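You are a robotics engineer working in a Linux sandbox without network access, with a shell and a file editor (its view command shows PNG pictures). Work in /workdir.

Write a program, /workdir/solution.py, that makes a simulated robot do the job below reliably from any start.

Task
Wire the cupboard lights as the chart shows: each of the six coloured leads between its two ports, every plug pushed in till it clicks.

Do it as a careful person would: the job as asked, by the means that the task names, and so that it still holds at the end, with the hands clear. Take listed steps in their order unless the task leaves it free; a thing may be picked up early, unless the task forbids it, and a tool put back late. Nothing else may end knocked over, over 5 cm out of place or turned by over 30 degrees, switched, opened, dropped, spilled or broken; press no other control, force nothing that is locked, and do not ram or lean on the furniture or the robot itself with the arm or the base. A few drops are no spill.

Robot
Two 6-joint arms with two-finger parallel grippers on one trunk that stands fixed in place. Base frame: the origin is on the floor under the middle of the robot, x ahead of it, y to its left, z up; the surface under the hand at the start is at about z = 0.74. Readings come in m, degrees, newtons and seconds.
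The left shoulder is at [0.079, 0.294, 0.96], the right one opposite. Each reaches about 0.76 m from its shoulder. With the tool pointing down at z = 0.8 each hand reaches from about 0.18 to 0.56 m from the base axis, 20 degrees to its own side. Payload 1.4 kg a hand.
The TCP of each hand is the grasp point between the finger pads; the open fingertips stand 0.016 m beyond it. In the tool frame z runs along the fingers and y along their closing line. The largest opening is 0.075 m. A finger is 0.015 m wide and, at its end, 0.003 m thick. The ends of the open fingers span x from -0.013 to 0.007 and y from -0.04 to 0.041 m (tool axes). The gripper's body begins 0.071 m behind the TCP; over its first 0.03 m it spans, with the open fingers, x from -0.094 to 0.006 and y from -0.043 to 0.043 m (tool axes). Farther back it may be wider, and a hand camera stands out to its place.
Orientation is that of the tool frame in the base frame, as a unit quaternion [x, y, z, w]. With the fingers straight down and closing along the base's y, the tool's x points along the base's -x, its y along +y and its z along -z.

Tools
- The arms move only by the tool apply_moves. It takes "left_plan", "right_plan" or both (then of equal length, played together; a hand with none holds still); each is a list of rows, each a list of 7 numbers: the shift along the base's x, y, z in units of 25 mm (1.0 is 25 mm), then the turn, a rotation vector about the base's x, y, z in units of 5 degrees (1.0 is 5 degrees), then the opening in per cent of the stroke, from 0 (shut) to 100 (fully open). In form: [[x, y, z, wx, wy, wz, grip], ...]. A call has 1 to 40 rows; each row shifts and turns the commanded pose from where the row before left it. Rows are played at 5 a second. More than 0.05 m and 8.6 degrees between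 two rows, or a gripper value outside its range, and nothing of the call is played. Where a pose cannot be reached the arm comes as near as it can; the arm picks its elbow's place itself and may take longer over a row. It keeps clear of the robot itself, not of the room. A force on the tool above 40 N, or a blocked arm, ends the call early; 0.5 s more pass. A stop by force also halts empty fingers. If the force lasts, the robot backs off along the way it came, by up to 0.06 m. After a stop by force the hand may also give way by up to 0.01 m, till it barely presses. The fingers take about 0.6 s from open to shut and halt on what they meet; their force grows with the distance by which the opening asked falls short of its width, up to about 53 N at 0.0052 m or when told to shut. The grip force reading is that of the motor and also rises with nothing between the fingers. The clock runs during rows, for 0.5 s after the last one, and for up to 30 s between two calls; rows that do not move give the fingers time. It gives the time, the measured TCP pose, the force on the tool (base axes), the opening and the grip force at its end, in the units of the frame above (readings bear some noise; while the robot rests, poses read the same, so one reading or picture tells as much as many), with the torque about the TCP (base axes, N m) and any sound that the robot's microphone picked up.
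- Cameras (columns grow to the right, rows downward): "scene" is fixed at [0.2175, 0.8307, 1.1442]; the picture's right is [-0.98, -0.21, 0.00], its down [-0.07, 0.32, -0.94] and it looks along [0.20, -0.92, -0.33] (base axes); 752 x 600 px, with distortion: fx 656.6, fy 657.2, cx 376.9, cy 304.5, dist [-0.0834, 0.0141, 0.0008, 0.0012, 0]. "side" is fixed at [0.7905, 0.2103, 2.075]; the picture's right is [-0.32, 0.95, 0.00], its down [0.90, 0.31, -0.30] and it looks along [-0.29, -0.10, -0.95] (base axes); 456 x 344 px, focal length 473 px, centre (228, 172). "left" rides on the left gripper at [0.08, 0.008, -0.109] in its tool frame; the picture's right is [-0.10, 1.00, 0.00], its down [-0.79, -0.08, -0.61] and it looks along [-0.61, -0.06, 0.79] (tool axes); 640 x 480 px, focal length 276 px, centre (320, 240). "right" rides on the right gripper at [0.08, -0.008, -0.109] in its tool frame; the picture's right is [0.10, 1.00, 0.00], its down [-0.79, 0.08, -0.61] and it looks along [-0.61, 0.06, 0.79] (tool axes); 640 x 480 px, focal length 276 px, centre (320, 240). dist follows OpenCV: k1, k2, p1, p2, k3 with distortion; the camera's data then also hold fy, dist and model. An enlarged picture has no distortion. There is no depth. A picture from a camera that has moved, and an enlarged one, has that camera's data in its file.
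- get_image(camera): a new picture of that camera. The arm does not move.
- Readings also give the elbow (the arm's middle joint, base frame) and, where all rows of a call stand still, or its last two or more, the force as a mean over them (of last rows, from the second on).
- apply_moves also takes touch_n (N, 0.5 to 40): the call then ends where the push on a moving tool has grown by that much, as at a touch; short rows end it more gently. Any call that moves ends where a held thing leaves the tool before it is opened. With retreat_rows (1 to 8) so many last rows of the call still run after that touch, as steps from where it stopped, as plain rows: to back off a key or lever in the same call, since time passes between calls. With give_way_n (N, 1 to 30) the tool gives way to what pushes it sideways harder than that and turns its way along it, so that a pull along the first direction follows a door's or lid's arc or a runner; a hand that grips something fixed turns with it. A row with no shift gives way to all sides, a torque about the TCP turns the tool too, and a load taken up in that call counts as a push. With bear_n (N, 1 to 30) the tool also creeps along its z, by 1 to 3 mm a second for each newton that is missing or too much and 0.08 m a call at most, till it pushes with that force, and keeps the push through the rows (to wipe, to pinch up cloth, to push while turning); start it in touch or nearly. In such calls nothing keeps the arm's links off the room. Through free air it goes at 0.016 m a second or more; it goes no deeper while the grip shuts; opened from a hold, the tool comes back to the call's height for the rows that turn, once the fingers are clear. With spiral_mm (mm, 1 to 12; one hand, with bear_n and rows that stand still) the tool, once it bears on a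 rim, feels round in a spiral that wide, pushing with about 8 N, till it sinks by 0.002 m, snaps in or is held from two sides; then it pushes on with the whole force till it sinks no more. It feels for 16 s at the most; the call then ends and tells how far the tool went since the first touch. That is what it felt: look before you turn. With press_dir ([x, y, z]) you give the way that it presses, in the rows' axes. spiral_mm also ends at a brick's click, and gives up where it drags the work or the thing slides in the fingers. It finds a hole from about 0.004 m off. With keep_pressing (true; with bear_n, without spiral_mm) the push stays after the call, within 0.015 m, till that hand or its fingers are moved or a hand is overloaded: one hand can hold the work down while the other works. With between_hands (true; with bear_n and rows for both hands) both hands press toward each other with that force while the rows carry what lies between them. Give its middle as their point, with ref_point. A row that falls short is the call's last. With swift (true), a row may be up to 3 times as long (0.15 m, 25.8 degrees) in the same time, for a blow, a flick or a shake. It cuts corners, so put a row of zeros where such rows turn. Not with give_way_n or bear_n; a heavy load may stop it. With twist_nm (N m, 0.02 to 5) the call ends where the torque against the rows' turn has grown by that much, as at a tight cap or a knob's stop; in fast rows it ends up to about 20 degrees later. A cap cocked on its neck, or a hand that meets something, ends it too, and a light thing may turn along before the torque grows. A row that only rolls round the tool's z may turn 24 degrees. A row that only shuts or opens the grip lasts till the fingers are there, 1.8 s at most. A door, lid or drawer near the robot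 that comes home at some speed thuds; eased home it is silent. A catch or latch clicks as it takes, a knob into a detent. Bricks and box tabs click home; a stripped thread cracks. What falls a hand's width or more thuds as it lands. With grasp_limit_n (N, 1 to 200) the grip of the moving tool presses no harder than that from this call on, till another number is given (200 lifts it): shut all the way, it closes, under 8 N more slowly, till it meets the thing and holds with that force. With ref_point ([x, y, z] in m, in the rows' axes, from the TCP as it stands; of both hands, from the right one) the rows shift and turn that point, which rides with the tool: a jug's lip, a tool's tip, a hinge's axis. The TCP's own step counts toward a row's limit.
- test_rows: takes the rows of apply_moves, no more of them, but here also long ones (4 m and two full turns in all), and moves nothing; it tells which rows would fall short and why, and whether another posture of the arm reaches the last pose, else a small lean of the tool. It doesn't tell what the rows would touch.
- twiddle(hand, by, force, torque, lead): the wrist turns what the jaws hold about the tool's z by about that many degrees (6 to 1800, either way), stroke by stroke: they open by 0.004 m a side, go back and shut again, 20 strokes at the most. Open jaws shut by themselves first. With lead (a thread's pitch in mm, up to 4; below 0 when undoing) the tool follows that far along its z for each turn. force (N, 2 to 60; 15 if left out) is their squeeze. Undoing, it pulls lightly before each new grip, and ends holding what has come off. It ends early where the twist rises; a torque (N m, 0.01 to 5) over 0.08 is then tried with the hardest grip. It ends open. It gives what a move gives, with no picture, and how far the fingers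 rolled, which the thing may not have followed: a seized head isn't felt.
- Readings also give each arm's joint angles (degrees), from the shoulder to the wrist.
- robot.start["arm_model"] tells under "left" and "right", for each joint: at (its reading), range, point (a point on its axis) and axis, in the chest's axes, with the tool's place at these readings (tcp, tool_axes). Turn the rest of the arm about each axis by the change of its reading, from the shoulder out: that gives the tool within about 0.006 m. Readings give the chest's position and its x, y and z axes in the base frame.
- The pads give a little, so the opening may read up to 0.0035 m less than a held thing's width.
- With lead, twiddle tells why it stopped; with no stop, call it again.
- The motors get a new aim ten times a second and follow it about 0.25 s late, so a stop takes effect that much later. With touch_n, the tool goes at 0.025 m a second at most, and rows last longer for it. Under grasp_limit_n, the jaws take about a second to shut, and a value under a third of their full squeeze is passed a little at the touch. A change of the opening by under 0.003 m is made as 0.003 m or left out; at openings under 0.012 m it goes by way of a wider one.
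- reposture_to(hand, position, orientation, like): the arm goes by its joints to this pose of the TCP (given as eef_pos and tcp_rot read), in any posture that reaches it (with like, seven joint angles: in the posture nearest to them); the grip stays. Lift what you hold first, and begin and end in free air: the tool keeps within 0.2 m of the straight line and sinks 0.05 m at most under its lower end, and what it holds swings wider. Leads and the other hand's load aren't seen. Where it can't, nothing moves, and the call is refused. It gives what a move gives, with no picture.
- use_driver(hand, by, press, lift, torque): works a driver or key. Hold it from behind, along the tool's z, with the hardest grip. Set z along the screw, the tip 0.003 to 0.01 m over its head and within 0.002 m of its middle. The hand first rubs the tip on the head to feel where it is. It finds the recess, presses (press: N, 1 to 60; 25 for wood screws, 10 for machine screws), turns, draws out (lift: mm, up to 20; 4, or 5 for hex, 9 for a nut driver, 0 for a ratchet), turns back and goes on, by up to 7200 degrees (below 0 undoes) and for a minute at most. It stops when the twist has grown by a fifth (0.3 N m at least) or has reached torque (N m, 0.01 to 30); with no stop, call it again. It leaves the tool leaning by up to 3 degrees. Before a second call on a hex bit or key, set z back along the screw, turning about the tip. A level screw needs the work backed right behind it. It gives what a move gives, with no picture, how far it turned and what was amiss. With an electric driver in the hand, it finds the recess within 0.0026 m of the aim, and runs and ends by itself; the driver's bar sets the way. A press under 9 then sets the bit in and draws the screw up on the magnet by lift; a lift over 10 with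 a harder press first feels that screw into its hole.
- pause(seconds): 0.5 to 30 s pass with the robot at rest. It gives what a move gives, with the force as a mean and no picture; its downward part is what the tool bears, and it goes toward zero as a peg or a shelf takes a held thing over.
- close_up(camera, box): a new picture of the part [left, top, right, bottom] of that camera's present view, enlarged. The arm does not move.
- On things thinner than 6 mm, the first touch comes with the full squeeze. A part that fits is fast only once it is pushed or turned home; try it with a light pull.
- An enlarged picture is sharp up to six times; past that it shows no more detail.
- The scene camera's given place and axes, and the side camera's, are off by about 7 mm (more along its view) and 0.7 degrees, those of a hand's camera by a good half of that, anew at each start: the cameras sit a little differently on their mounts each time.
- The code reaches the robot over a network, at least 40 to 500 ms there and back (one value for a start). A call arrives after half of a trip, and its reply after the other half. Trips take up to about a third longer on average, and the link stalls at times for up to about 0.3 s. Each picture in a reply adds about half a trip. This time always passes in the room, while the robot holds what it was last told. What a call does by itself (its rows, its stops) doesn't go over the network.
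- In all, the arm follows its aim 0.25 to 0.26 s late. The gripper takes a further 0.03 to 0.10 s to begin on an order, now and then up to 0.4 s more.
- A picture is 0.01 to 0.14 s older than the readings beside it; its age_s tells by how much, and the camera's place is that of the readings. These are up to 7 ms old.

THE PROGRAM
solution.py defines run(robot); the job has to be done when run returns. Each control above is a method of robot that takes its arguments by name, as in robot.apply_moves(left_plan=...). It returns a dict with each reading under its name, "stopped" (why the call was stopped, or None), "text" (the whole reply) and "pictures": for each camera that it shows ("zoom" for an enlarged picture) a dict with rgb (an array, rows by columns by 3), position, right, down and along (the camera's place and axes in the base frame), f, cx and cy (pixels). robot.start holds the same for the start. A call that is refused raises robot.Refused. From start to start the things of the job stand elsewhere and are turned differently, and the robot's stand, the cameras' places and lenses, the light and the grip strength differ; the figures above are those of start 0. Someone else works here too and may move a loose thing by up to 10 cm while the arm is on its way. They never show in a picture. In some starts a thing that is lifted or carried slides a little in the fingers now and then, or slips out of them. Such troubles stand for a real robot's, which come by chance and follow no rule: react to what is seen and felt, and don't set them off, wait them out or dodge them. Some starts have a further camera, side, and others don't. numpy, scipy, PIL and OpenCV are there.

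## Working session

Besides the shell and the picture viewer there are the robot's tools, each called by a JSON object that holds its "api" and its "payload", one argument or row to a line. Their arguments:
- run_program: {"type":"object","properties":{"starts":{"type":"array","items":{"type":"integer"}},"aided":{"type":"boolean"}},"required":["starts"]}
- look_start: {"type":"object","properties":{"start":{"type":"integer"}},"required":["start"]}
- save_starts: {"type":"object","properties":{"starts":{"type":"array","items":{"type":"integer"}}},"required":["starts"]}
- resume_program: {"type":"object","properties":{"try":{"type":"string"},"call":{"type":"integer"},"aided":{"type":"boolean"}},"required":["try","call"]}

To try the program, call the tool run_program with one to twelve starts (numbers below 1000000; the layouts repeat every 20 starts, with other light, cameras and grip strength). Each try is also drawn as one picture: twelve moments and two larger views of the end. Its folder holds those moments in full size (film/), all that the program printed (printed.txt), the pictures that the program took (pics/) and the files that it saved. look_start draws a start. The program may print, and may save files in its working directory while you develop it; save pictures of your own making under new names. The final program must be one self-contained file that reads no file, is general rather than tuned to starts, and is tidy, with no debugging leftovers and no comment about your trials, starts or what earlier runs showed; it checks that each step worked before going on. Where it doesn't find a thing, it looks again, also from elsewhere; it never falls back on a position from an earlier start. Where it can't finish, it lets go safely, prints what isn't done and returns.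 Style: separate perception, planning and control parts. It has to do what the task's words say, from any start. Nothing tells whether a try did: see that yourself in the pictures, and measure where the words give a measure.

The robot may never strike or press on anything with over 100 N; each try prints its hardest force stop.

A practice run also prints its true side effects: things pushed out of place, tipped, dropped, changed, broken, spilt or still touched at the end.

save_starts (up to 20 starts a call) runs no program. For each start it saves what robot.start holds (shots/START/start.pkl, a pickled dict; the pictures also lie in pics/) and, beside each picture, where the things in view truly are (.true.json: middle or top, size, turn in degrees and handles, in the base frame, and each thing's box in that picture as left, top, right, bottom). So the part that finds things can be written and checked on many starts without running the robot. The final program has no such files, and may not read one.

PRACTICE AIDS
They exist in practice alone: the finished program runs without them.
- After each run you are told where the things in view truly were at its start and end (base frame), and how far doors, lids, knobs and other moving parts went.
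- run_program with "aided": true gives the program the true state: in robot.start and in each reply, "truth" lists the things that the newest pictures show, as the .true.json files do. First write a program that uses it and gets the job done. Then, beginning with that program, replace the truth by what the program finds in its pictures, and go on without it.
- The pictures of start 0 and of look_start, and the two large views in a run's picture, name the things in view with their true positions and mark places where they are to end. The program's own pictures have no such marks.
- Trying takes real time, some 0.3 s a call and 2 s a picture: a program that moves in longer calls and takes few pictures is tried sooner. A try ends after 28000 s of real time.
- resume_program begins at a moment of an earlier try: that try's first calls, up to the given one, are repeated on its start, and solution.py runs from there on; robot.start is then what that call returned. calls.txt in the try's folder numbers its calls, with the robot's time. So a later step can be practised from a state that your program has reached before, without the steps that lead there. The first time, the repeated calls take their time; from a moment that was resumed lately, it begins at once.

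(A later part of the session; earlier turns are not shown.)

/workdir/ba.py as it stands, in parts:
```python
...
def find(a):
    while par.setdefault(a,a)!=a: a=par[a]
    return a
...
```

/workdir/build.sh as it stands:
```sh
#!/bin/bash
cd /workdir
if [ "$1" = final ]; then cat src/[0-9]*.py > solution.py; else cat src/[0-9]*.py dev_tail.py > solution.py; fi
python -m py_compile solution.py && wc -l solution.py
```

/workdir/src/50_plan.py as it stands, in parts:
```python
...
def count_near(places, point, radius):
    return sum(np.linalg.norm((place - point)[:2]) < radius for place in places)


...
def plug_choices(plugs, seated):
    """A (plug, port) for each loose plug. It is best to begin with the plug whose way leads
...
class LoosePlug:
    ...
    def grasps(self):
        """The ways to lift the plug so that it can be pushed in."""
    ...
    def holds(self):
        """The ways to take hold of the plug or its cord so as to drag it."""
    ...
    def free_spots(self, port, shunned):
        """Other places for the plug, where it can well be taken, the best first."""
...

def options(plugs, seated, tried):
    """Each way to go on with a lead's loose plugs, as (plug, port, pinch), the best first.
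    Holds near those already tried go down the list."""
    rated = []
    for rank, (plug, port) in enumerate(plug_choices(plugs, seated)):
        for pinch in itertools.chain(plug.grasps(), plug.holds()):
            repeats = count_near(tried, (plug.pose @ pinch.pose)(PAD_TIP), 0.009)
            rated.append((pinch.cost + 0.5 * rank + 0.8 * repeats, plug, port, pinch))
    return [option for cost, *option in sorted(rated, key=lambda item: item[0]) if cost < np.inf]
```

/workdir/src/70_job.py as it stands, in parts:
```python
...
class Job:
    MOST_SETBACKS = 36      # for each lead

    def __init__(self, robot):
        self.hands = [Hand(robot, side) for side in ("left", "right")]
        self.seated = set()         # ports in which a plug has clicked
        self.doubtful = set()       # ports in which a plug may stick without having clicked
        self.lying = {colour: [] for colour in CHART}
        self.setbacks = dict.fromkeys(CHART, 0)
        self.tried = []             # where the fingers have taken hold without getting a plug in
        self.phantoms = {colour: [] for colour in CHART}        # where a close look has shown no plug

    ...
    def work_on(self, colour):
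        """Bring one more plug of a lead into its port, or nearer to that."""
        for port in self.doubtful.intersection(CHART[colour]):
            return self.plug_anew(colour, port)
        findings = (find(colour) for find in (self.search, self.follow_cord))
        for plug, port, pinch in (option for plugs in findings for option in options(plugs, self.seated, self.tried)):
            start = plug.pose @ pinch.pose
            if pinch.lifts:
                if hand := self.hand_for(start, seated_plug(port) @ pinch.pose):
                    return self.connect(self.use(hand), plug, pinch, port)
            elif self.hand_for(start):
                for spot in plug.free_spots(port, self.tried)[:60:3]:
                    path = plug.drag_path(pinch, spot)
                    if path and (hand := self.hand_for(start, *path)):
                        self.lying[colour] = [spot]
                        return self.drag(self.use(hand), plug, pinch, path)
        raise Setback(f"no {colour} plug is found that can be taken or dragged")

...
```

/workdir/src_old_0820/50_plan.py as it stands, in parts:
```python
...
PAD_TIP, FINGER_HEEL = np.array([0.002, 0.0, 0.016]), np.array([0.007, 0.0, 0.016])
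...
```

```bash
cd /workdir && ls runs | tail -20 && cat dev_tail.py | head -120 && grep -E "DRAG|CONNECT|PICK" runs/023_*312*/log.txt | cut -c1-200 | head -60
```

```text
021_start117
021_start119
022_start202
022_start203
022_start204
022_start207
022_start208
022_start210
022_start212
022_start213
022_start214
022_start215
022_start216
022_start218
023_start300
023_start302
023_start307
023_start312
023_start316
023_start319


# ---- development logging ----
import pickle,sys,time,traceback
SEEN=set();LOG=[];TXT=open('log.txt','w');CTX={}
np.set_printoptions(precision=4,suppress=True,linewidth=200)
def pack(v):
    if isinstance(v,View): return dict(v.__dict__,pose=(v.pose.R,v.pose.p),rgb=cv2.imencode('.png',v.rgb)[1])
    if isinstance(v,Pose): return (v.R,v.p)
    return v
def keep(tag,**kw): LOG.append(dict(tag=tag,n=CTX.get('n',0),**{k:pack(v) for k,v in kw.items()}))
def say(*a): print('[%d]'%CTX.get('n',0),*a,file=TXT,flush=True)
def mm(v): return (np.asarray(v)*1e3).round(1)
def pl(p): return '%.0f,%.0f,%.0f'%(p.p[0]*1e3,p.p[1]*1e3,p.yaw)
def wrap(owner,name):
    def deco(f):
        old=getattr(owner,name) if owner else globals()[name]
        g=lambda *a,**k:f(old,*a,**k)
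        setattr(owner,name,g) if owner else globals().__setitem__(name,g)
    return deco
class Counted:
    def __init__(s,r): s.r=r
    def __getattr__(s,k):
        v=getattr(s.r,k)
        if k in('start','Refused'): return v
        def f(**kw):
            CTX['n']=CTX.get('n',0)+1;r=v(**kw)
            for l in r['text'].split('\n'):
                if l.startswith(('heard','stopped')): say('   *',l[:150])
                elif not l.startswith(('time','left_','right_','chest')) and (key:=k+re.sub(r'[-0-9.]+','#',l)[:60]) not in SEEN and 'joints allow' not in l and k not in('get_image','close_up'): SEEN.add(key);say('TEXT',k,l[:300])
            return r
        return f
def ctx(arm): return dict(tool=arm.tool,gap=arm.gap,side=arm.side,table=CTX['hands'][arm.side].table,colour=CTX.get('colour'),port=CTX.get('port'))
@wrap(Hand,'__init__')
def _(old,self,robot,side):
    old(self,robot,side);CTX.setdefault('hands',{})[side]=self
@wrap(Arm,'_take')
def _(old,self,reply):
    old(self,reply);self.reply=reply;CTX['arm']=self
@wrap(Arm,'play')
def _(old,self,aims,wary=False):
    q0=self.q.copy()
    try: old(self,aims,wary)
    finally: keep('call',wary=wary,side=self.side,aims=np.array(aims),q0=q0,q=self.q.copy(),F=self.reply[self.side+'_ft_force'],T=self.reply[self.side+'_ft_torque'],gap=self.gap,tool=self.tool,time=self.reply['time'])
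@wrap(Arm,'look')
def _(old,self,*a,**k):
    v=old(self,*a,**k);CTX['view']=v;CTX['arm']=self;return v
@wrap(Arm,'steer')
def _(old,self,goals,forces=np.zeros(3),at=np.zeros(3)):
    r=old(self,goals,forces,at);fx=np.atleast_2d(forces)[:,0];push=fx[np.abs(fx).argmax()]
    if CTX.get('port') is not None and np.any(at): say('   push %4.1f'%push,'tip',mm(self.tool(at)-PORTS[CTX['port']]),'goal',mm(goals[-1](at)-PORTS[CTX['port']]),'F',self.reply[self.side+'_ft_force'],'rows',len(goals));keep('push',push=push,tip=self.tool(at)-PORTS[CTX['port']],clicked=self.clicked,port=CTX['port'],rows=len(goals),F=self.reply[self.side+'_ft_force'],variant=CTX.get('variant'))
    else: say('   steer err',mm(self.tool.p-goals[-1].p),'z',mm(goals[-1].p[2]))
    return r
@wrap(Calibration,'add')
def _(old,self,view,px):
    t=self.tool(view.q);old(self,view,px);say('  ports',list(px),mm(self.tool(view.q).p-t.p))
@wrap(Calibration,'shift_seat')
def _(old,self,sh):
    old(self,sh);say('CAL finger seat',mm(sh),'hand',mm(self.state[6:9]),'board',self.state[12:],'offs',np.degrees(self.state[:6]).round(1))
@wrap(None,'fit_plug')
def _(old,view,share,prior,*a,**k):
    f=old(view,share,prior,*a,**k);p,s=f.pose,f.end_supports;t=prior.twist_to(p)
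    if CTX.get('stage')=='posture': return f
    say('  fit',CTX.get('stage'),mm(t[:3]),np.degrees(t[3:]).round(1),'support %.1f %.1f'%tuple(s))
    keep('fit',v=view if view is not CTX.get('kept') else None,prior=prior,plug=p,support=min(s),stage=CTX.get('stage'),**ctx(CTX['arm']));CTX['kept']=view;return f
@wrap(TableMap,'posture')
def _(old,self,colour,guess):
    CTX['stage']='posture';p=old(self,colour,guess);CTX['stage']='hover'
    keep('fit' if p else 'lost',v=self.view,prior=guess,plug=p or guess,stage='hover',**ctx(CTX['arm']))
    if p is None: say('NOTE lost from hover')
    elif abs(p.dip)>3: say('NOTE dip %.0f'%p.dip)
    return p
@wrap(TableMap,'centred_on_cord')
def _(old,self,colour,tool):
    t=old(self,colour,tool);keep('cord',v=self.view,start=t,stage='hover',**ctx(CTX['arm']));say('NOTE cord %.1f'%(1e3*(t.p-tool.p)@tool.R[:,1]) if t is not tool else 'NOTE cord unseen');return t
@wrap(TableMap,'facing')
def _(old,self,colour,plug):
    p=old(self,colour,plug)
    if p is not plug: say('NOTE flipped')
    return p
@wrap(Job,'look_over')
def _(old,self,x,y,h=None):
    m=old(self,x,y,h);h=h or self.hand_at(y)
    keep('over',v=m.view,seated=set(self.seated),lying={c:[pack(p) for p in l] for c,l in self.lying.items()},**ctx(h.arm))
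    say('over',h.arm.side,'x %.0f y %.0f'%(x*1e3,y*1e3),' '.join('%s:%s'%(c,';'.join(pl(p) for p in l)) for c,l in self.lying.items() if l));return m
@wrap(TableMap,'plug_near')
def _(old,self,colour,guess):
    if CTX.get('stage')=='posture': return old(self,colour,guess)
    CTX['stage']='top';r=old(self,colour,guess)
    if r is None: keep('lost',v=self.view,plug=guess,stage='top',**ctx(CTX['arm']));say('NOTE lost from top')
    return r
@wrap(Job,'connect')
def _(old,self,hand,plug,pinch,port):
    CTX['port']=None;say('PICK',hand.arm.side,plug.colour,pl(plug.pose),'along %.0f open %.0f cost %.2f'%(pinch.pose(PAD_TIP)[0]*1e3,pinch.opening*1e3,pinch.cost))
    old(self,hand,plug,pinch,port)
@wrap(Job,'drag')
def _(old,self,hand,plug,pinch,path):
    CTX['why']='%s cost %.2f'%(pl(plug.pose),pinch.cost)+('' if plug.in_sight else ' BYCORD');old(self,hand,plug,pinch,path)
@wrap(Hand,'drag')
def _(old,self,colour,start,opening,path):
    say('DRAG',self.arm.side,colour,CTX['why'],'at',mm(start(PAD_TIP)),'yaw %.0f'%wrapped(start.yaw+180),'open',mm(opening),'to',mm(path[-1](PAD_TIP)),'yaw %.0f'%wrapped(path[-1].yaw+180));old(self,colour,start,opening,path);say('NOTE gap',self.arm.gap)
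@wrap(Hand,'take_hold')
def _(old,self,tool,opening):
    try: old(self,tool,opening)
    finally: say('  hold err',mm(self.arm.tool.p-tool.p),'gap',self.arm.gap,'fr',np.degrees(self.arm.friction).round(1),'sag',np.degrees(self.arm.sag).round(1))
@wrap(Hand,'plug_in')
def _(old,self,colour,port,*a):
    CTX.update(port=port,stage='front',tries=0);say('PLUG',colour,port);old(self,colour,port,*a);say('  SEATED',port,'tries',CTX['tries'])
@wrap(Job,'plug_anew')
def _(old,self,colour,port):
    CTX['port']=port;say('PICK ANEW',colour,port);old(self,colour,port)
@wrap(Hand,'inspect')
def _(old,self,ports):
    CTX['stage']='check';r=old(self,ports);keep('check',v=CTX['view'],empty=r[0],at=ports[len(ports)//2],**ctx(self.arm));say('CHECK',ports,r);return r
@wrap(Pin,'push_home')
def _(old,self,*a):
    CTX['tries']=CTX.get('tries',0)+1
    if VARIANTS:
        CTX['k']=CTX.get('k',-1)+1;CTX['variant'],Pin.WIGGLE,Pin.TURNS=VARIANTS[CTX['k']%len(VARIANTS)];say('NOTE',CTX['variant'])
    ok=old(self,*a)
[59] PICK right yellow -88,-418,9 along -9 open 26 cost 0.44
[87] PICK right yellow -92,-362,53 along -11 open 26 cost 0.30
[114] PICK right blue -51,-268,-8 along -9 open 26 cost 0.51
[141] PICK left blue -55,-203,-8 along -9 open 26 cost 0.55
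[167] PICK left red -61,-44,16 along -9 open 26 cost 0.08
[192] PICK left red -76,9,47 along -9 open 26 cost 0.12
[220] PICK left black -93,-107,27 along -9 open 26 cost 0.37
[248] DRAG left black -29,-220,-16 cost 5.57 at [ -71.1 -209.9    2.4] yaw -16 open 14.6 to [-148.3 -145.2    2.3] yaw -0
[266] DRAG left black -104,-210,-27 cost 2.41 at [-174.1 -179.5    2.4] yaw -66 open 14.6 to [-182.7 -156.4    2.4] yaw -39
[282] DRAG left black -96,-198,-27 cost 2.90 at [-180.  -126.1    2.4] yaw -72 open 14.6 to [-211.9  -82.1    2.3] yaw -45
[299] DRAG left black -122,-179,-20 cost 2.16 at [-166.9 -152.     2.4] yaw -59 open 14.6 to [-156.6 -139.4    2.4] yaw -39
[313] DRAG left black -112,-168,-20 cost 1.99 at [-159.  -143.     2.4] yaw -50 open 14.6 to [-156.8 -129.3    2.4] yaw -30
[327] DRAG left black -109,-165,-19 cost 1.47 at [-101.6 -169.9    2.9] yaw -18 open 23.7 to [ -97.  -120.2    2.9] yaw -0
[341] PICK right purple -104,-491,2 along -9 open 26 cost 0.36
[367] PICK right purple -82,-558,-38 along -9 open 26 cost 3.78
[420] PICK ANEW purple 11
[429] DRAG right purple -22,-581,-16 cost 2.20 at [-122.9 -569.2    2.4] yaw 2 open 14.6 to [-205.3 -644.1    2.5] yaw 18
[443] PICK right purple -105,-608,-21 along -9 open 26 cost 0.03
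[471] DRAG right green -169,-474,-22 cost 1.82 at [-209.8 -458.8    2.4] yaw -22 open 14.6 to [-178.7 -429.     2.4] yaw -0
[488] PICK right green -135,-427,-7 along -9 open 26 cost 0.37
[514] DRAG right green -153,-504,-65 cost 1.81 at [-167.6 -473.2    2.4] yaw -65 open 14.6 to [-177.3 -438.8    2.4] yaw -35
[528] PICK right green -158,-473,-67 along -9 open 26 cost 0.05
[555] PICK left black -100,-155,-6 along -9 open 26 cost 0.44
[568] PICK left black -100,-155,-7 along -6 open 26 cost 0.36
[584] DRAG left black -108,-169,-22 cost 2.28 at [-171.9 -133.     2.4] yaw -52 open 14.6 to [-177.4 -114.7    2.3] yaw -30
[598] PICK left black -121,-176,-42 along -9 open 21 cost 0.53
[662] PICK ANEW black 2
[669] DRAG left black -111,-189,-50 cost 2.24 at [-157.3 -132.     2.4] yaw -62 open 14.6 to [-143.7 -133.4    2.4] yaw -32
[685] DRAG left black -115,-193,-69 cost 1.99 at [-118.2 -192.5    7.9] yaw -66 open 23.7 to [ -83.  -163.4    7.9] yaw -0
[701] DRAG left black -87,-166,-18 cost 2.41 at [-164.2 -124.2    2.4] yaw -48 open 14.6 to [-191.1 -104.7    2.4] yaw -30
[718] DRAG left black -100,-165,-21 cost 2.18 at [-147.9 -141.1    2.4] yaw -36 open 14.6 to [-158.4 -116.6    2.4] yaw -15
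[734] DRAG left black -91,-164,-29 cost 2.20 at [-144.3 -133.8    2.4] yaw -47 open 14.6 to [-166.8 -120.6    2.3] yaw -18
[750] DRAG left black -97,-164,-25 cost 2.19 at [-164.2 -115.9    2.4] yaw -46 open 14.6 to [-171.1 -118.6    2.4] yaw -21
[768] DRAG left black -97,-163,-26 cost 2.21 at [-149.7 -129.7    2.4] yaw -41 open 14.6 to [-168.1 -113.9    2.4] yaw -15
[784] DRAG left black -97,-164,-29 cost 2.27 at [-155.8 -122.4    2.4] yaw -50 open 14.6 to [-177.4 -112.5    2.4] yaw -21
[800] DRAG left black -98,-163,-22 cost 2.84 at [-187.2  -95.3    2.4] yaw -37 open 14.6 to [-198.1 -103.7    2.2] yaw -15
[817] DRAG left black -99,-165,-26 cost 2.78 at [-181.4 -103.4    2.4] yaw -44 open 14.6 to [-206.  -101.5    2.4] yaw -18
[832] DRAG left black -101,-165,-20 cost 2.74 at [-183.6 -105.4    2.4] yaw -44 open 14.6 to [-203.1  -92.9    2.4] yaw -24
[847] DRAG left black -98,-164,-19 cost 2.18 at [-164.8 -117.2    2.4] yaw -49 open 14.6 to [-168.4 -111.6    2.2] yaw -30
[865] DRAG left black -94,-164,-25 cost 2.22 at [-146.9 -129.8    2.4] yaw -40 open 14.6 to [-167.6 -111.7    2.4] yaw -15
[880] DRAG left black -95,-165,-28 cost 2.26 at [-154.  -122.1    2.4] yaw -46 open 14.6 to [-162.1 -110.3    2.4] yaw -18
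[895] DRAG left black -91,-164,-28 cost 2.08 at [-142.9 -128.     2.4] yaw -37 open 14.6 to [-137.5 -126.6    2.4] yaw -9
[912] DRAG left black -87,-164,-36 cost 2.19 at [-137.  -126.8    2.4] yaw -36 open 14.6 to [-152.6 -114.5    2.3] yaw -6
[927] DRAG left black -89,-163,-31 cost 2.34 at [-155.8 -113.1    2.4] yaw -43 open 14.6 to [-172.5 -108.5    2.4] yaw -13
[941] DRAG left black -93,-163,-27 cost 2.13 at [-151.1 -118.9    2.4] yaw -39 open 14.6 to [-146.9 -121.9    2.3] yaw -12
[956] PICK left black -87,-163,-34 along -6 open 21 cost 3.59
```

```bash
cd /workdir && cp -r src src_old_0925 && python - <<'E'
import re
p='src/50_plan.py';s=open(p).read()
old=s[s.index('def options('):]
new='''def options(plugs, seated, tried, dragged):
    """Each way to go on with a lead's loose plugs, as (plug, port, pinch), the best first. Holds
    near those already tried go down the list, and so does dragging a plug that keeps coming back."""
    rated = []
    for rank, (plug, port) in enumerate(plug_choices(plugs, seated)):
        returns = count_near(dragged, plug.pose.p, 0.012)
        for pinch in itertools.chain(plug.grasps(), plug.holds()):
            repeats = count_near(tried, (plug.pose @ pinch.pose)(PAD_TIP), 0.009)
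            doubt = 0.8 * repeats + (0.0 if pinch.lifts else 0.3 * returns)
            rated.append((pinch.cost + 0.5 * rank + doubt, plug, port, pinch))
    return [option for cost, *option in sorted(rated, key=lambda item: item[0]) if cost < np.inf]
'''
s=s.replace(old,new);open(p,'w').write(s)
p='src/70_job.py';s=open(p).read()
s=s.replace("MOST_SETBACKS = 36 ","MOST_SETBACKS = 48 ")
s=s.replace("""        self.phantoms = {colour""","""        self.dragged = []           # where plugs have been dragged from, and to
        self.phantoms = {colour""")
s=s.replace("""        findings = (find(colour) for find in (self.search, self.follow_cord))
        for plug, port, pinch in (option for plugs in findings for option in options(plugs, self.seated, self.tried)):
""","""        findings = (find(colour) for find in (self.search, self.follow_cord))
        choices = (options(plugs, self.seated, self.tried, self.dragged) for plugs in findings)
        for plug, port, pinch in itertools.chain.from_iterable(choices):
""")
s=s.replace("plug.free_spots(port, self.tried)[:60:3]","plug.free_spots(port, self.tried + self.dragged)[:60:3]")
s=s.replace("""                        self.lying[colour] = [spot]
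""","""                        self.lying[colour] = [spot]
                        self.dragged += [plug.pose.p, spot.p]
""")
open(p,'w').write(s)
E
diff -r src_old_0925 src; grep -n "options" dev_tail.py; sed -n 120,200p dev_tail.py; ./build.sh
```

```text
diff -r src_old_0925/50_plan.py src/50_plan.py
244,246c244,246
< def options(plugs, seated, tried):
<     """Each way to go on with a lead's loose plugs, as (plug, port, pinch), the best first.
<     Holds near those already tried go down the list."""
---
> def options(plugs, seated, tried, dragged):
>     """Each way to go on with a lead's loose plugs, as (plug, port, pinch), the best first. Holds
>     near those already tried go down the list, and so does dragging a plug that keeps coming back."""
248a249
>         returns = count_near(dragged, plug.pose.p, 0.012)
251c252,253
<             rated.append((pinch.cost + 0.5 * rank + 0.8 * repeats, plug, port, pinch))
---
>             doubt = 0.8 * repeats + (0.0 if pinch.lifts else 0.3 * returns)
>             rated.append((pinch.cost + 0.5 * rank + doubt, plug, port, pinch))
diff -r src_old_0925/70_job.py src/70_job.py
7c7
<     MOST_SETBACKS = 36      # for each lead
---
>     MOST_SETBACKS = 48      # for each lead
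15a16
>         self.dragged = []           # where plugs have been dragged from, and to
109c110,111
<         for plug, port, pinch in (option for plugs in findings for option in options(plugs, self.seated, self.tried)):
---
>         choices = (options(plugs, self.seated, self.tried, self.dragged) for plugs in findings)
>         for plug, port, pinch in itertools.chain.from_iterable(choices):
115c117
<                 for spot in plug.free_spots(port, self.tried)[:60:3]:
---
>                 for spot in plug.free_spots(port, self.tried + self.dragged)[:60:3]:
118a121
>                         self.dragged += [plug.pose.p, spot.p]
6:np.set_printoptions(precision=4,suppress=True,linewidth=200)
    ok=old(self,*a)
    if HOME_PICS or not ok:
        v=self.arm.look(PORTS[self.port]-[.015,0,0],3.0);keep('home' if ok else 'miss',v=v,plug=self.arm.tool@self.held,**ctx(self.arm))
    return ok
@wrap(Arm,'regain_aim')
def _(old,self):
    n=CTX.get('n');lag=np.linalg.norm(self.chain.forward(self.q)[0].p-self.chain.forward(self.aim)[0].p);old(self)
    if CTX.get('n')!=n: say('NOTE regain',mm(lag),self.aim_known)
@wrap(Job,'work_on')
def _(old,self,colour):
    CTX['colour']=colour;CTX['port']=None
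    try: old(self,colour)
    except Setback as e: say('SETBACK',colour,e);raise
HOME_PICS=False;VARIANTS=[]
_print=print
def print(*a,**k):
    if k or not str(a[0]).startswith('Setback'): _print(*a,**k)
_run=run
def run(robot):
    t=time.process_time()
    try: _run(Counted(robot))
    finally: say('END cpu %.0f'%(time.process_time()-t),'time',CTX['arm'].reply['time']);pickle.dump(LOG,open('log.pkl','wb'))
1903 solution.py
```

{"api": "run_program", "payload": {
  "starts": [412,432,452,419,400,402]
}}

```text
start 412: the program ran to its end; ended at 1093 s after 517 calls; force stops 0; side effects: none; picture: runs/024_start412/film.png
truly, at the start (base frame, m): red lead middle [0.364, 0.238, 0.743]; red plug middle [0.461, 0.299, 0.746], turned -73.0 degrees; red plug middle [0.478, 0.241, 0.746], turned -73.0 degrees; black lead middle [0.34, 0.127, 0.744]; black plug middle [0.448, 0.181, 0.746], turned -77.0 degrees; black plug middle [0.45, 0.125, 0.747], turned -74.0 degrees; blue lead middle [0.373, 0.061, 0.744]; blue plug middle [0.477, 0.079, 0.746], turned -101.0 degrees; blue plug middle [0.488, 0.018, 0.746], turned -98.0 degrees; yellow lead middle [0.337, -0.121, 0.743]; yellow plug middle [0.44, -0.074, 0.746], turned -80.0 degrees; yellow plug middle [0.45, -0.133, 0.746], turned -80.0 degrees; green lead middle [0.263, -0.139, 0.744]; green plug middle [0.375, -0.163, 0.746], turned -117.0 degrees; green plug middle [0.345, -0.216, 0.747], turned -118.0 degrees; purple lead middle [0.329, -0.262, 0.743]
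truly, at the end (base frame, m): red lead middle [0.454, 0.149, 0.765]; red plug middle [0.526, 0.205, 0.776], turned -90.0 degrees; red plug middle [0.525, 0.086, 0.776], turned -93.0 degrees; black lead middle [0.427, 0.194, 0.757]; black plug middle [0.528, 0.285, 0.776], turned -90.0 degrees; black plug middle [0.528, 0.125, 0.776], turned -90.0 degrees; blue lead middle [0.442, 0.062, 0.758]; blue plug middle [0.526, 0.045, 0.776], turned -90.0 degrees; blue plug middle [0.526, -0.02, 0.776], turned -91.0 degrees; yellow lead middle [0.47, -0.233, 0.766]; yellow plug middle [0.525, -0.101, 0.776], turned -88.0 degrees; yellow plug middle [0.525, -0.277, 0.775], turned -88.0 degrees; green lead middle [0.421, -0.136, 0.758]; green plug middle [0.526, -0.064, 0.776], turned -89.0 degrees; green plug middle [0.526, -0.208, 0.776], turned -90.0 degrees; purple lead middle [0.464, -0.241, 0.766]
All twelve plugs have clicked into their ports.

start 432: the program ran to its end; ended at 1158 s after 579 calls; force stops 0; side effects: none; picture: runs/024_start432/film.png
truly, at the start (base frame, m): red lead middle [0.364, 0.238, 0.743]; red plug middle [0.461, 0.299, 0.746], turned -73.0 degrees; red plug middle [0.478, 0.241, 0.746], turned -73.0 degrees; black lead middle [0.34, 0.127, 0.744]; black plug middle [0.448, 0.181, 0.746], turned -77.0 degrees; black plug middle [0.45, 0.125, 0.747], turned -74.0 degrees; blue lead middle [0.373, 0.061, 0.744]; blue plug middle [0.477, 0.079, 0.746], turned -101.0 degrees; blue plug middle [0.488, 0.018, 0.746], turned -98.0 degrees; yellow lead middle [0.337, -0.121, 0.743]; yellow plug middle [0.44, -0.074, 0.746], turned -80.0 degrees; yellow plug middle [0.45, -0.133, 0.746], turned -80.0 degrees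; green lead middle [0.263, -0.139, 0.744]; green plug middle [0.375, -0.163, 0.746], turned -117.0 degrees; green plug middle [0.345, -0.216, 0.747], turned -118.0 degrees; purple lead middle [0.329, -0.262, 0.743]
truly, at the end (base frame, m): red lead middle [0.42, 0.148, 0.757]; red plug middle [0.526, 0.205, 0.776], turned -90.0 degrees; red plug middle [0.526, 0.085, 0.776], turned -91.0 degrees; black lead middle [0.425, 0.197, 0.759]; black plug middle [0.528, 0.285, 0.776], turned -90.0 degrees; black plug middle [0.527, 0.125, 0.776], turned -90.0 degrees; blue lead middle [0.419, 0.026, 0.758]; blue plug middle [0.525, 0.046, 0.776], turned -93.0 degrees; blue plug middle [0.526, -0.02, 0.776], turned -91.0 degrees; yellow lead middle [0.448, -0.234, 0.762]; yellow plug middle [0.525, -0.101, 0.776], turned -88.0 degrees; yellow plug middle [0.525, -0.276, 0.775], turned -90.0 degrees; green lead middle [0.421, -0.135, 0.759]; green plug middle [0.526, -0.064, 0.776], turned -90.0 degrees; green plug middle [0.526, -0.208, 0.776], turned -90.0 degrees; purple lead middle [0.431, -0.249, 0.758]
All twelve plugs have clicked into their ports.

start 452: the program ran to its end; ended at 1082 s after 495 calls; force stops 0; side effects: none; picture: runs/024_start452/film.png
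truly, at the start (base frame, m): red lead middle [0.364, 0.238, 0.743]; red plug middle [0.461, 0.299, 0.746], turned -73.0 degrees; red plug middle [0.478, 0.241, 0.746], turned -73.0 degrees; black lead middle [0.34, 0.127, 0.744]; black plug middle [0.448, 0.181, 0.746], turned -77.0 degrees; black plug middle [0.45, 0.125, 0.747], turned -74.0 degrees; blue lead middle [0.373, 0.061, 0.744]; blue plug middle [0.477, 0.079, 0.746], turned -101.0 degrees; blue plug middle [0.488, 0.018, 0.746], turned -98.0 degrees; yellow lead middle [0.337, -0.121, 0.743]; yellow plug middle [0.44, -0.074, 0.746], turned -80.0 degrees; yellow plug middle [0.45, -0.133, 0.746], turned -80.0 degrees; green lead middle [0.263, -0.139, 0.744]; green plug middle [0.375, -0.163, 0.746], turned -117.0 degrees; green plug middle [0.345, -0.216, 0.747], turned -118.0 degrees; purple lead middle [0.329, -0.262, 0.743]
truly, at the end (base frame, m): red lead middle [0.449, 0.142, 0.773]; red plug middle [0.525, 0.205, 0.775], turned -90.0 degrees; red plug middle [0.526, 0.085, 0.776], turned -91.0 degrees; black lead middle [0.424, 0.207, 0.759]; black plug middle [0.528, 0.285, 0.776], turned -90.0 degrees; black plug middle [0.528, 0.125, 0.776], turned -100.0 degrees; blue lead middle [0.454, 0.069, 0.763]; blue plug middle [0.526, 0.045, 0.776], turned -90.0 degrees; blue plug middle [0.525, -0.019, 0.776], turned -92.0 degrees; yellow lead middle [0.428, -0.175, 0.762]; yellow plug middle [0.526, -0.1, 0.776], turned -91.0 degrees; yellow plug middle [0.526, -0.276, 0.776], turned -91.0 degrees; green lead middle [0.422, -0.143, 0.758]; green plug middle [0.526, -0.064, 0.776], turned -89.0 degrees; green plug middle [0.526, -0.208, 0.776], turned -90.0 degrees; purple lead middle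 [0.431, -0.247, 0.76]
All twelve plugs have clicked into their ports.

start 419: the program ran to its end; ended at 954 s after 493 calls; force stops 0; side effects: none; picture: runs/024_start419/film.png
truly, at the start (base frame, m): red lead middle [0.328, 0.277, 0.743]; red plug middle [0.43, 0.327, 0.746], turned -79.0 degrees; red plug middle [0.441, 0.268, 0.746], turned -79.0 degrees; black lead middle [0.382, 0.147, 0.743]; black plug middle [0.496, 0.169, 0.746], turned -94.0 degrees; black plug middle [0.492, 0.109, 0.746], turned -94.0 degrees; blue lead middle [0.369, 0.004, 0.744]; blue plug middle [0.486, 0.034, 0.746], turned -87.0 degrees; blue plug middle [0.471, -0.024, 0.746], turned -86.0 degrees; yellow lead middle [0.36, -0.064, 0.744]; yellow plug middle [0.476, -0.072, 0.747], turned -109.0 degrees; yellow plug middle [0.454, -0.121, 0.746], turned -100.0 degrees; green lead middle [0.26, -0.233, 0.742]; green plug middle [0.353, -0.167, 0.746], turned -70.0 degrees; green plug middle [0.373, -0.224, 0.746], turned -70.0 degrees; purple lead middle [0.35, -0.335, 0.743]
truly, at the end (base frame, m): red lead middle [0.444, 0.122, 0.765]; red plug middle [0.526, 0.205, 0.776], turned -89.0 degrees; red plug middle [0.525, 0.085, 0.775], turned -90.0 degrees; black lead middle [0.425, 0.191, 0.757]; black plug middle [0.528, 0.285, 0.776], turned -89.0 degrees; black plug middle [0.528, 0.125, 0.776], turned -90.0 degrees; blue lead middle [0.418, 0.013, 0.758]; blue plug middle [0.526, 0.045, 0.776], turned -90.0 degrees; blue plug middle [0.526, -0.02, 0.776], turned -90.0 degrees; yellow lead middle [0.426, -0.175, 0.76]; yellow plug middle [0.524, -0.1, 0.775], turned -91.0 degrees; yellow plug middle [0.526, -0.276, 0.776],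 turned -91.0 degrees; green lead middle [0.423, -0.147, 0.759]; green plug middle [0.526, -0.064, 0.776], turned -90.0 degrees; green plug middle [0.526, -0.208, 0.776], turned -90.0 degrees; purple lead middle [0.428, -0.24, 0.763]
All twelve plugs have clicked into their ports.

start 400: the program ran to its end; ended at 1135 s after 483 calls; force stops 0; side effects: none; picture: runs/024_start400/film.png
truly, at the start (base frame, m): red lead middle [0.323, 0.278, 0.743]; red plug middle [0.424, 0.331, 0.746], turned -77.0 degrees; red plug middle [0.437, 0.273, 0.746], turned -77.0 degrees; black lead middle [0.36, 0.193, 0.744]; black plug middle [0.471, 0.224, 0.746], turned -88.0 degrees; black plug middle [0.473, 0.164, 0.747], turned -93.0 degrees; blue lead middle [0.35, 0.129, 0.744]; blue plug middle [0.46, 0.086, 0.746], turned -121.0 degrees; blue plug middle [0.42, 0.047, 0.746], turned -123.0 degrees; yellow lead middle [0.328, -0.052, 0.743]; yellow plug middle [0.437, -0.021, 0.746], turned -89.0 degrees; yellow plug middle [0.438, -0.081, 0.746], turned -89.0 degrees; green lead middle [0.263, -0.192, 0.744]; green plug middle [0.349, -0.117, 0.746], turned -64.0 degrees; green plug middle [0.375, -0.172, 0.747], turned -66.0 degrees; purple lead middle [0.298, -0.241, 0.743]
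truly, at the end (base frame, m): red lead middle [0.421, 0.206, 0.76]; red plug middle [0.525, 0.255, 0.777], turned -90.0 degrees; red plug middle [0.526, 0.135, 0.776], turned -91.0 degrees; black lead middle [0.426, 0.238, 0.759]; black plug middle [0.528, 0.335, 0.776], turned -89.0 degrees; black plug middle [0.528, 0.175, 0.776], turned -89.0 degrees; blue lead middle [0.418, 0.064, 0.76]; blue plug middle [0.525, 0.095, 0.777], turned -90.0 degrees; blue plug middle [0.526, 0.03, 0.776], turned -90.0 degrees; yellow lead middle [0.426, -0.126, 0.758]; yellow plug middle [0.526, -0.05, 0.776], turned -90.0 degrees; yellow plug middle [0.526, -0.226, 0.776], turned -91.0 degrees; green lead middle [0.424, -0.103, 0.76]; green plug middle [0.526, -0.014, 0.776], turned -89.0 degrees; green plug middle [0.525, -0.158, 0.776], turned -90.0 degrees; purple lead middle [0.428, -0.189, 0.762]
All twelve plugs have clicked into their ports.

start 402: the program ran to its end; ended at 1084 s after 469 calls; force stops 0; side effects: none; picture: runs/024_start402/film.png
truly, at the start (base frame, m): red lead middle [0.257, 0.316, 0.743]; red plug middle [0.371, 0.319, 0.746], turned -104.0 degrees; red plug middle [0.356, 0.261, 0.746], turned -104.0 degrees; black lead middle [0.304, 0.141, 0.743]; black plug middle [0.419, 0.156, 0.746], turned -98.0 degrees; black plug middle [0.411, 0.096, 0.746], turned -98.0 degrees; blue lead middle [0.297, 0.038, 0.743]; blue plug middle [0.411, 0.042, 0.746], turned -104.0 degrees; blue plug middle [0.397, -0.016, 0.746], turned -104.0 degrees; yellow lead middle [0.312, -0.115, 0.743]; yellow plug middle [0.414, -0.063, 0.746], turned -78.0 degrees; yellow plug middle [0.426, -0.122, 0.746], turned -78.0 degrees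; green lead middle [0.241, -0.234, 0.743]; green plug middle [0.334, -0.168, 0.746], turned -70.0 degrees; green plug middle [0.355, -0.224, 0.746], turned -70.0 degrees; purple lead middle [0.283, -0.364, 0.743]
truly, at the end (base frame, m): red lead middle [0.394, 0.122, 0.771]; red plug middle [0.476, 0.205, 0.776], turned -89.0 degrees; red plug middle [0.475, 0.085, 0.777], turned -172.0 degrees; black lead middle [0.373, 0.206, 0.758]; black plug middle [0.478, 0.285, 0.776], turned -90.0 degrees; black plug middle [0.478, 0.125, 0.776], turned -90.0 degrees; blue lead middle [0.368, 0.013, 0.759]; blue plug middle [0.476, 0.045, 0.776], turned -90.0 degrees; blue plug middle [0.476, -0.02, 0.776], turned -90.0 degrees; yellow lead middle [0.387, -0.168, 0.761]; yellow plug middle [0.476, -0.1, 0.776], turned -91.0 degrees; yellow plug middle [0.475, -0.275, 0.776], turned -92.0 degrees; green lead middle [0.373, -0.147, 0.759]; green plug middle [0.475, -0.065, 0.776], turned -88.0 degrees; green plug middle [0.476, -0.208, 0.776], turned -90.0 degrees; purple lead middle [0.378, -0.239, 0.763]
All twelve plugs have clicked into their ports.
```

```bash
cd /workdir && python summ.py 024_ | grep -E "==|!!|\*|ANEW|CHECK|pull|regain|BYCORD" | cut -c1-260 | head -80; grep -c DRAG runs/024_*/log.txt; grep -c SETBACK runs/024_*/log.txt
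```

```text
== 024_start400
[196] DRAG left blue -18,-182,-31 cost 5.13 at [-65.7 -160.9 2.4] yaw -19 open 14.6 to [-158. -244.9 2.3] yaw 11 z1.2 gap0.0025 *STOP 
   !! [207] SETBACK blue stopped in row 6 (left hand): the force on the tool changed by as much as was asked; the commanded pose now lie
 <regain 4.1 True> <cord -0.5>
   !! [374] SETBACK green the fingers have missed the green lead
[379] DRAG right green -93,-531,-37 cost 2.24 at [-181.1 -459.1 2.4] yaw -49 open 14.6 to [-232.4 -514. 2.3] yaw -19 z2.2 gap0.0009 <gap 0.0005> <regain 16.6 True>
== 024_start402
   !! [378] SETBACK green the green plug does not go into SPOT A
[378] ANEW green 9
[380] CHECK [9] ({9}, set())
== 024_start412
   !! [258] SETBACK black the fingers have met something on the way down
   !! [399] SETBACK purple the purple plug does not go into SPOT C
[399] ANEW purple 11
[401] CHECK [11] ({11}, set())
[460] right green -129,-467,-51 cost 0.01 z0.8 ->9 |f0.4,0.6 p-0.8 s1.0 m[3.9 -0.8 0.3] 5.3 6.2 7. 7.4 7.9 8.8 pull3 pull6 pull10 pull14 pull18 |f1.3,1.7 p-8.4 s1.0 m[5.9 -0.6 0.7] 7.2 7.7 8.6 9.1 12.7 OK28
== 024_start419
== 024_start432
   !! [402] SETBACK purple the purple plug does not go into SPOT C
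[402] ANEW purple 11
[404] CHECK [11] ({11}, set()) <cord -0.5>
== 024_start452
runs/024_start400/log.txt:5
runs/024_start402/log.txt:1
runs/024_start412/log.txt:2
runs/024_start419/log.txt:6
runs/024_start432/log.txt:8
runs/024_start452/log.txt:6
runs/024_start400/log.txt:2
runs/024_start402/log.txt:1
runs/024_start412/log.txt:2
runs/024_start419/log.txt:0
runs/024_start432/log.txt:1
runs/024_start452/log.txt:0
```

View /workdir/runs/024_start402/film.png

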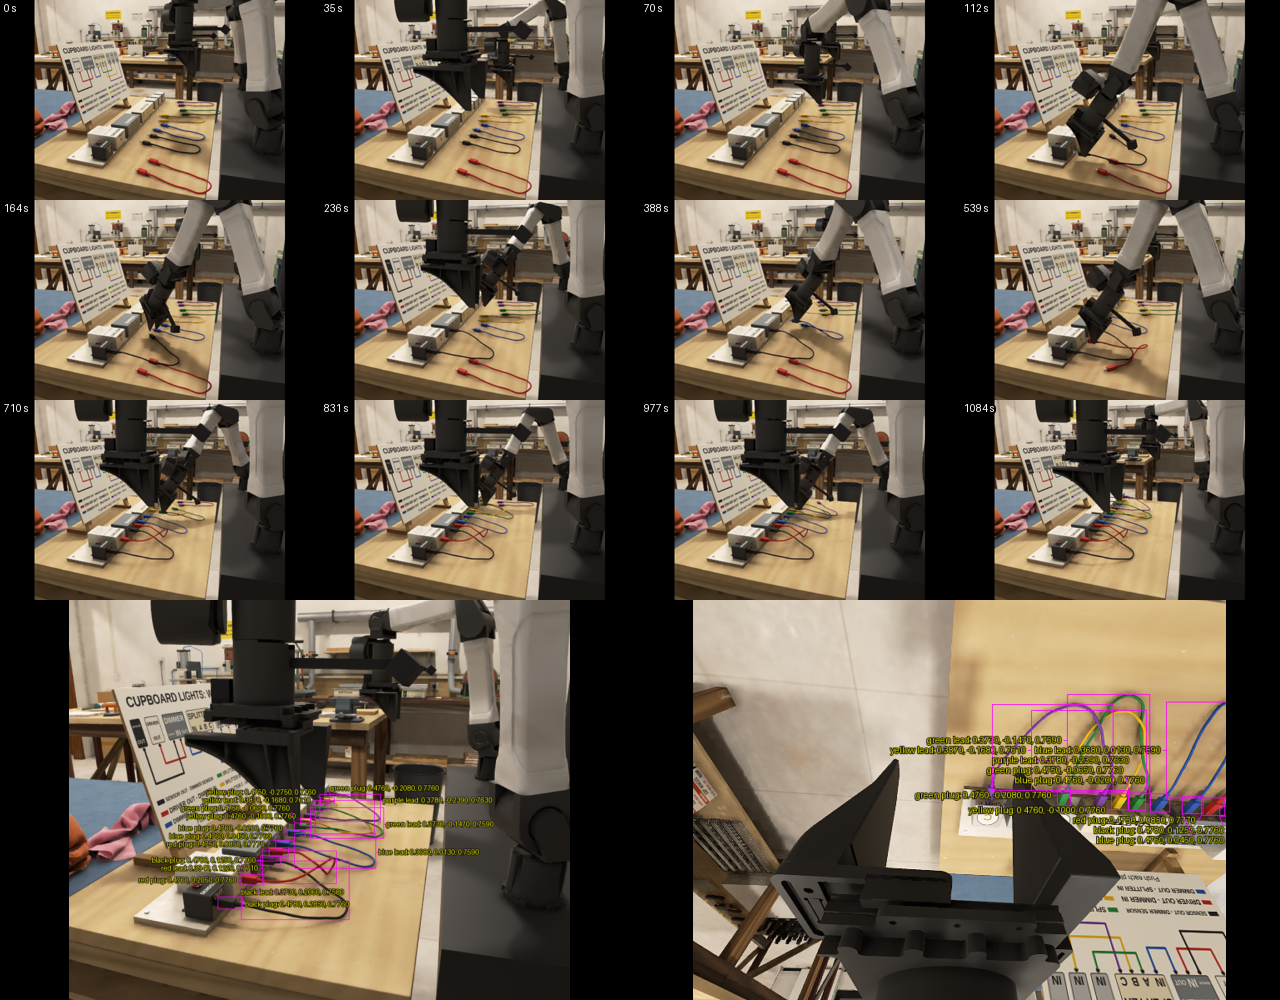

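```bash
cd /workdir && grep -E "CHECK" runs/024_start402/log.txt; cat pics_at.py | head -30; ls -la --time-style=full-iso runs/024_*/film.png
```

```text
[380] CHECK [9] ({9}, set())
[461] CHECK [0, 1, 2] (set(), set())
[463] CHECK [3, 4, 5] (set(), set())
[466] CHECK [6, 7, 8] (set(), set())
[468] CHECK [9, 10, 11] (set(), set())
from dev import *
ims=[]
for arg in sys.argv[1:]:
  run,ns=arg.split(':');L=load(run)
  for rng in ns.split(','):
    a,b=(map(int,rng.split('-')) if '-' in rng else (int(rng),)*2);done=set()
    for r in L:
      if r.get('v') is not None and a<=r['n']<=b and r['n'] not in done:
        done.add(r['n']);v=mkview(r['v']);im=bright(v.rgb[...,::-1]).copy()
        if 'plug' in r: draw_plug(im,v,Pose(*r['plug']),(0,255,255))
        cv2.putText(im,'%s %d %s %s'%(run[9:],r['n'],r['tag'],r.get('stage','')),(2,24),0,.9,(255,255,255),2);ims.append(im)
print(len(ims));mont(ims[:20],'v/l.png',4 if len(ims)<=16 else 5,480 if len(ims)<=16 else 400)
-rw-r--r-- 1 agent agent 1435313 1970-01-01 00:00:00.000000000 +0000 runs/024_start400/film.png
-rw-r--r-- 1 agent agent 1402715 1970-01-01 00:00:00.000000000 +0000 runs/024_start402/film.png
-rw-r--r-- 1 agent agent 1428691 1970-01-01 00:00:00.000000000 +0000 runs/024_start412/film.png
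-rw-r--r-- 1 agent agent 1401085 1970-01-01 00:00:00.000000000 +0000 runs/024_start419/film.png
-rw-r--r-- 1 agent agent 1309416 1970-01-01 00:00:00.000000000 +0000 runs/024_start432/film.png
-rw-r--r-- 1 agent agent 1517406 1970-01-01 00:00:00.000000000 +0000 runs/024_start452/film.png
```

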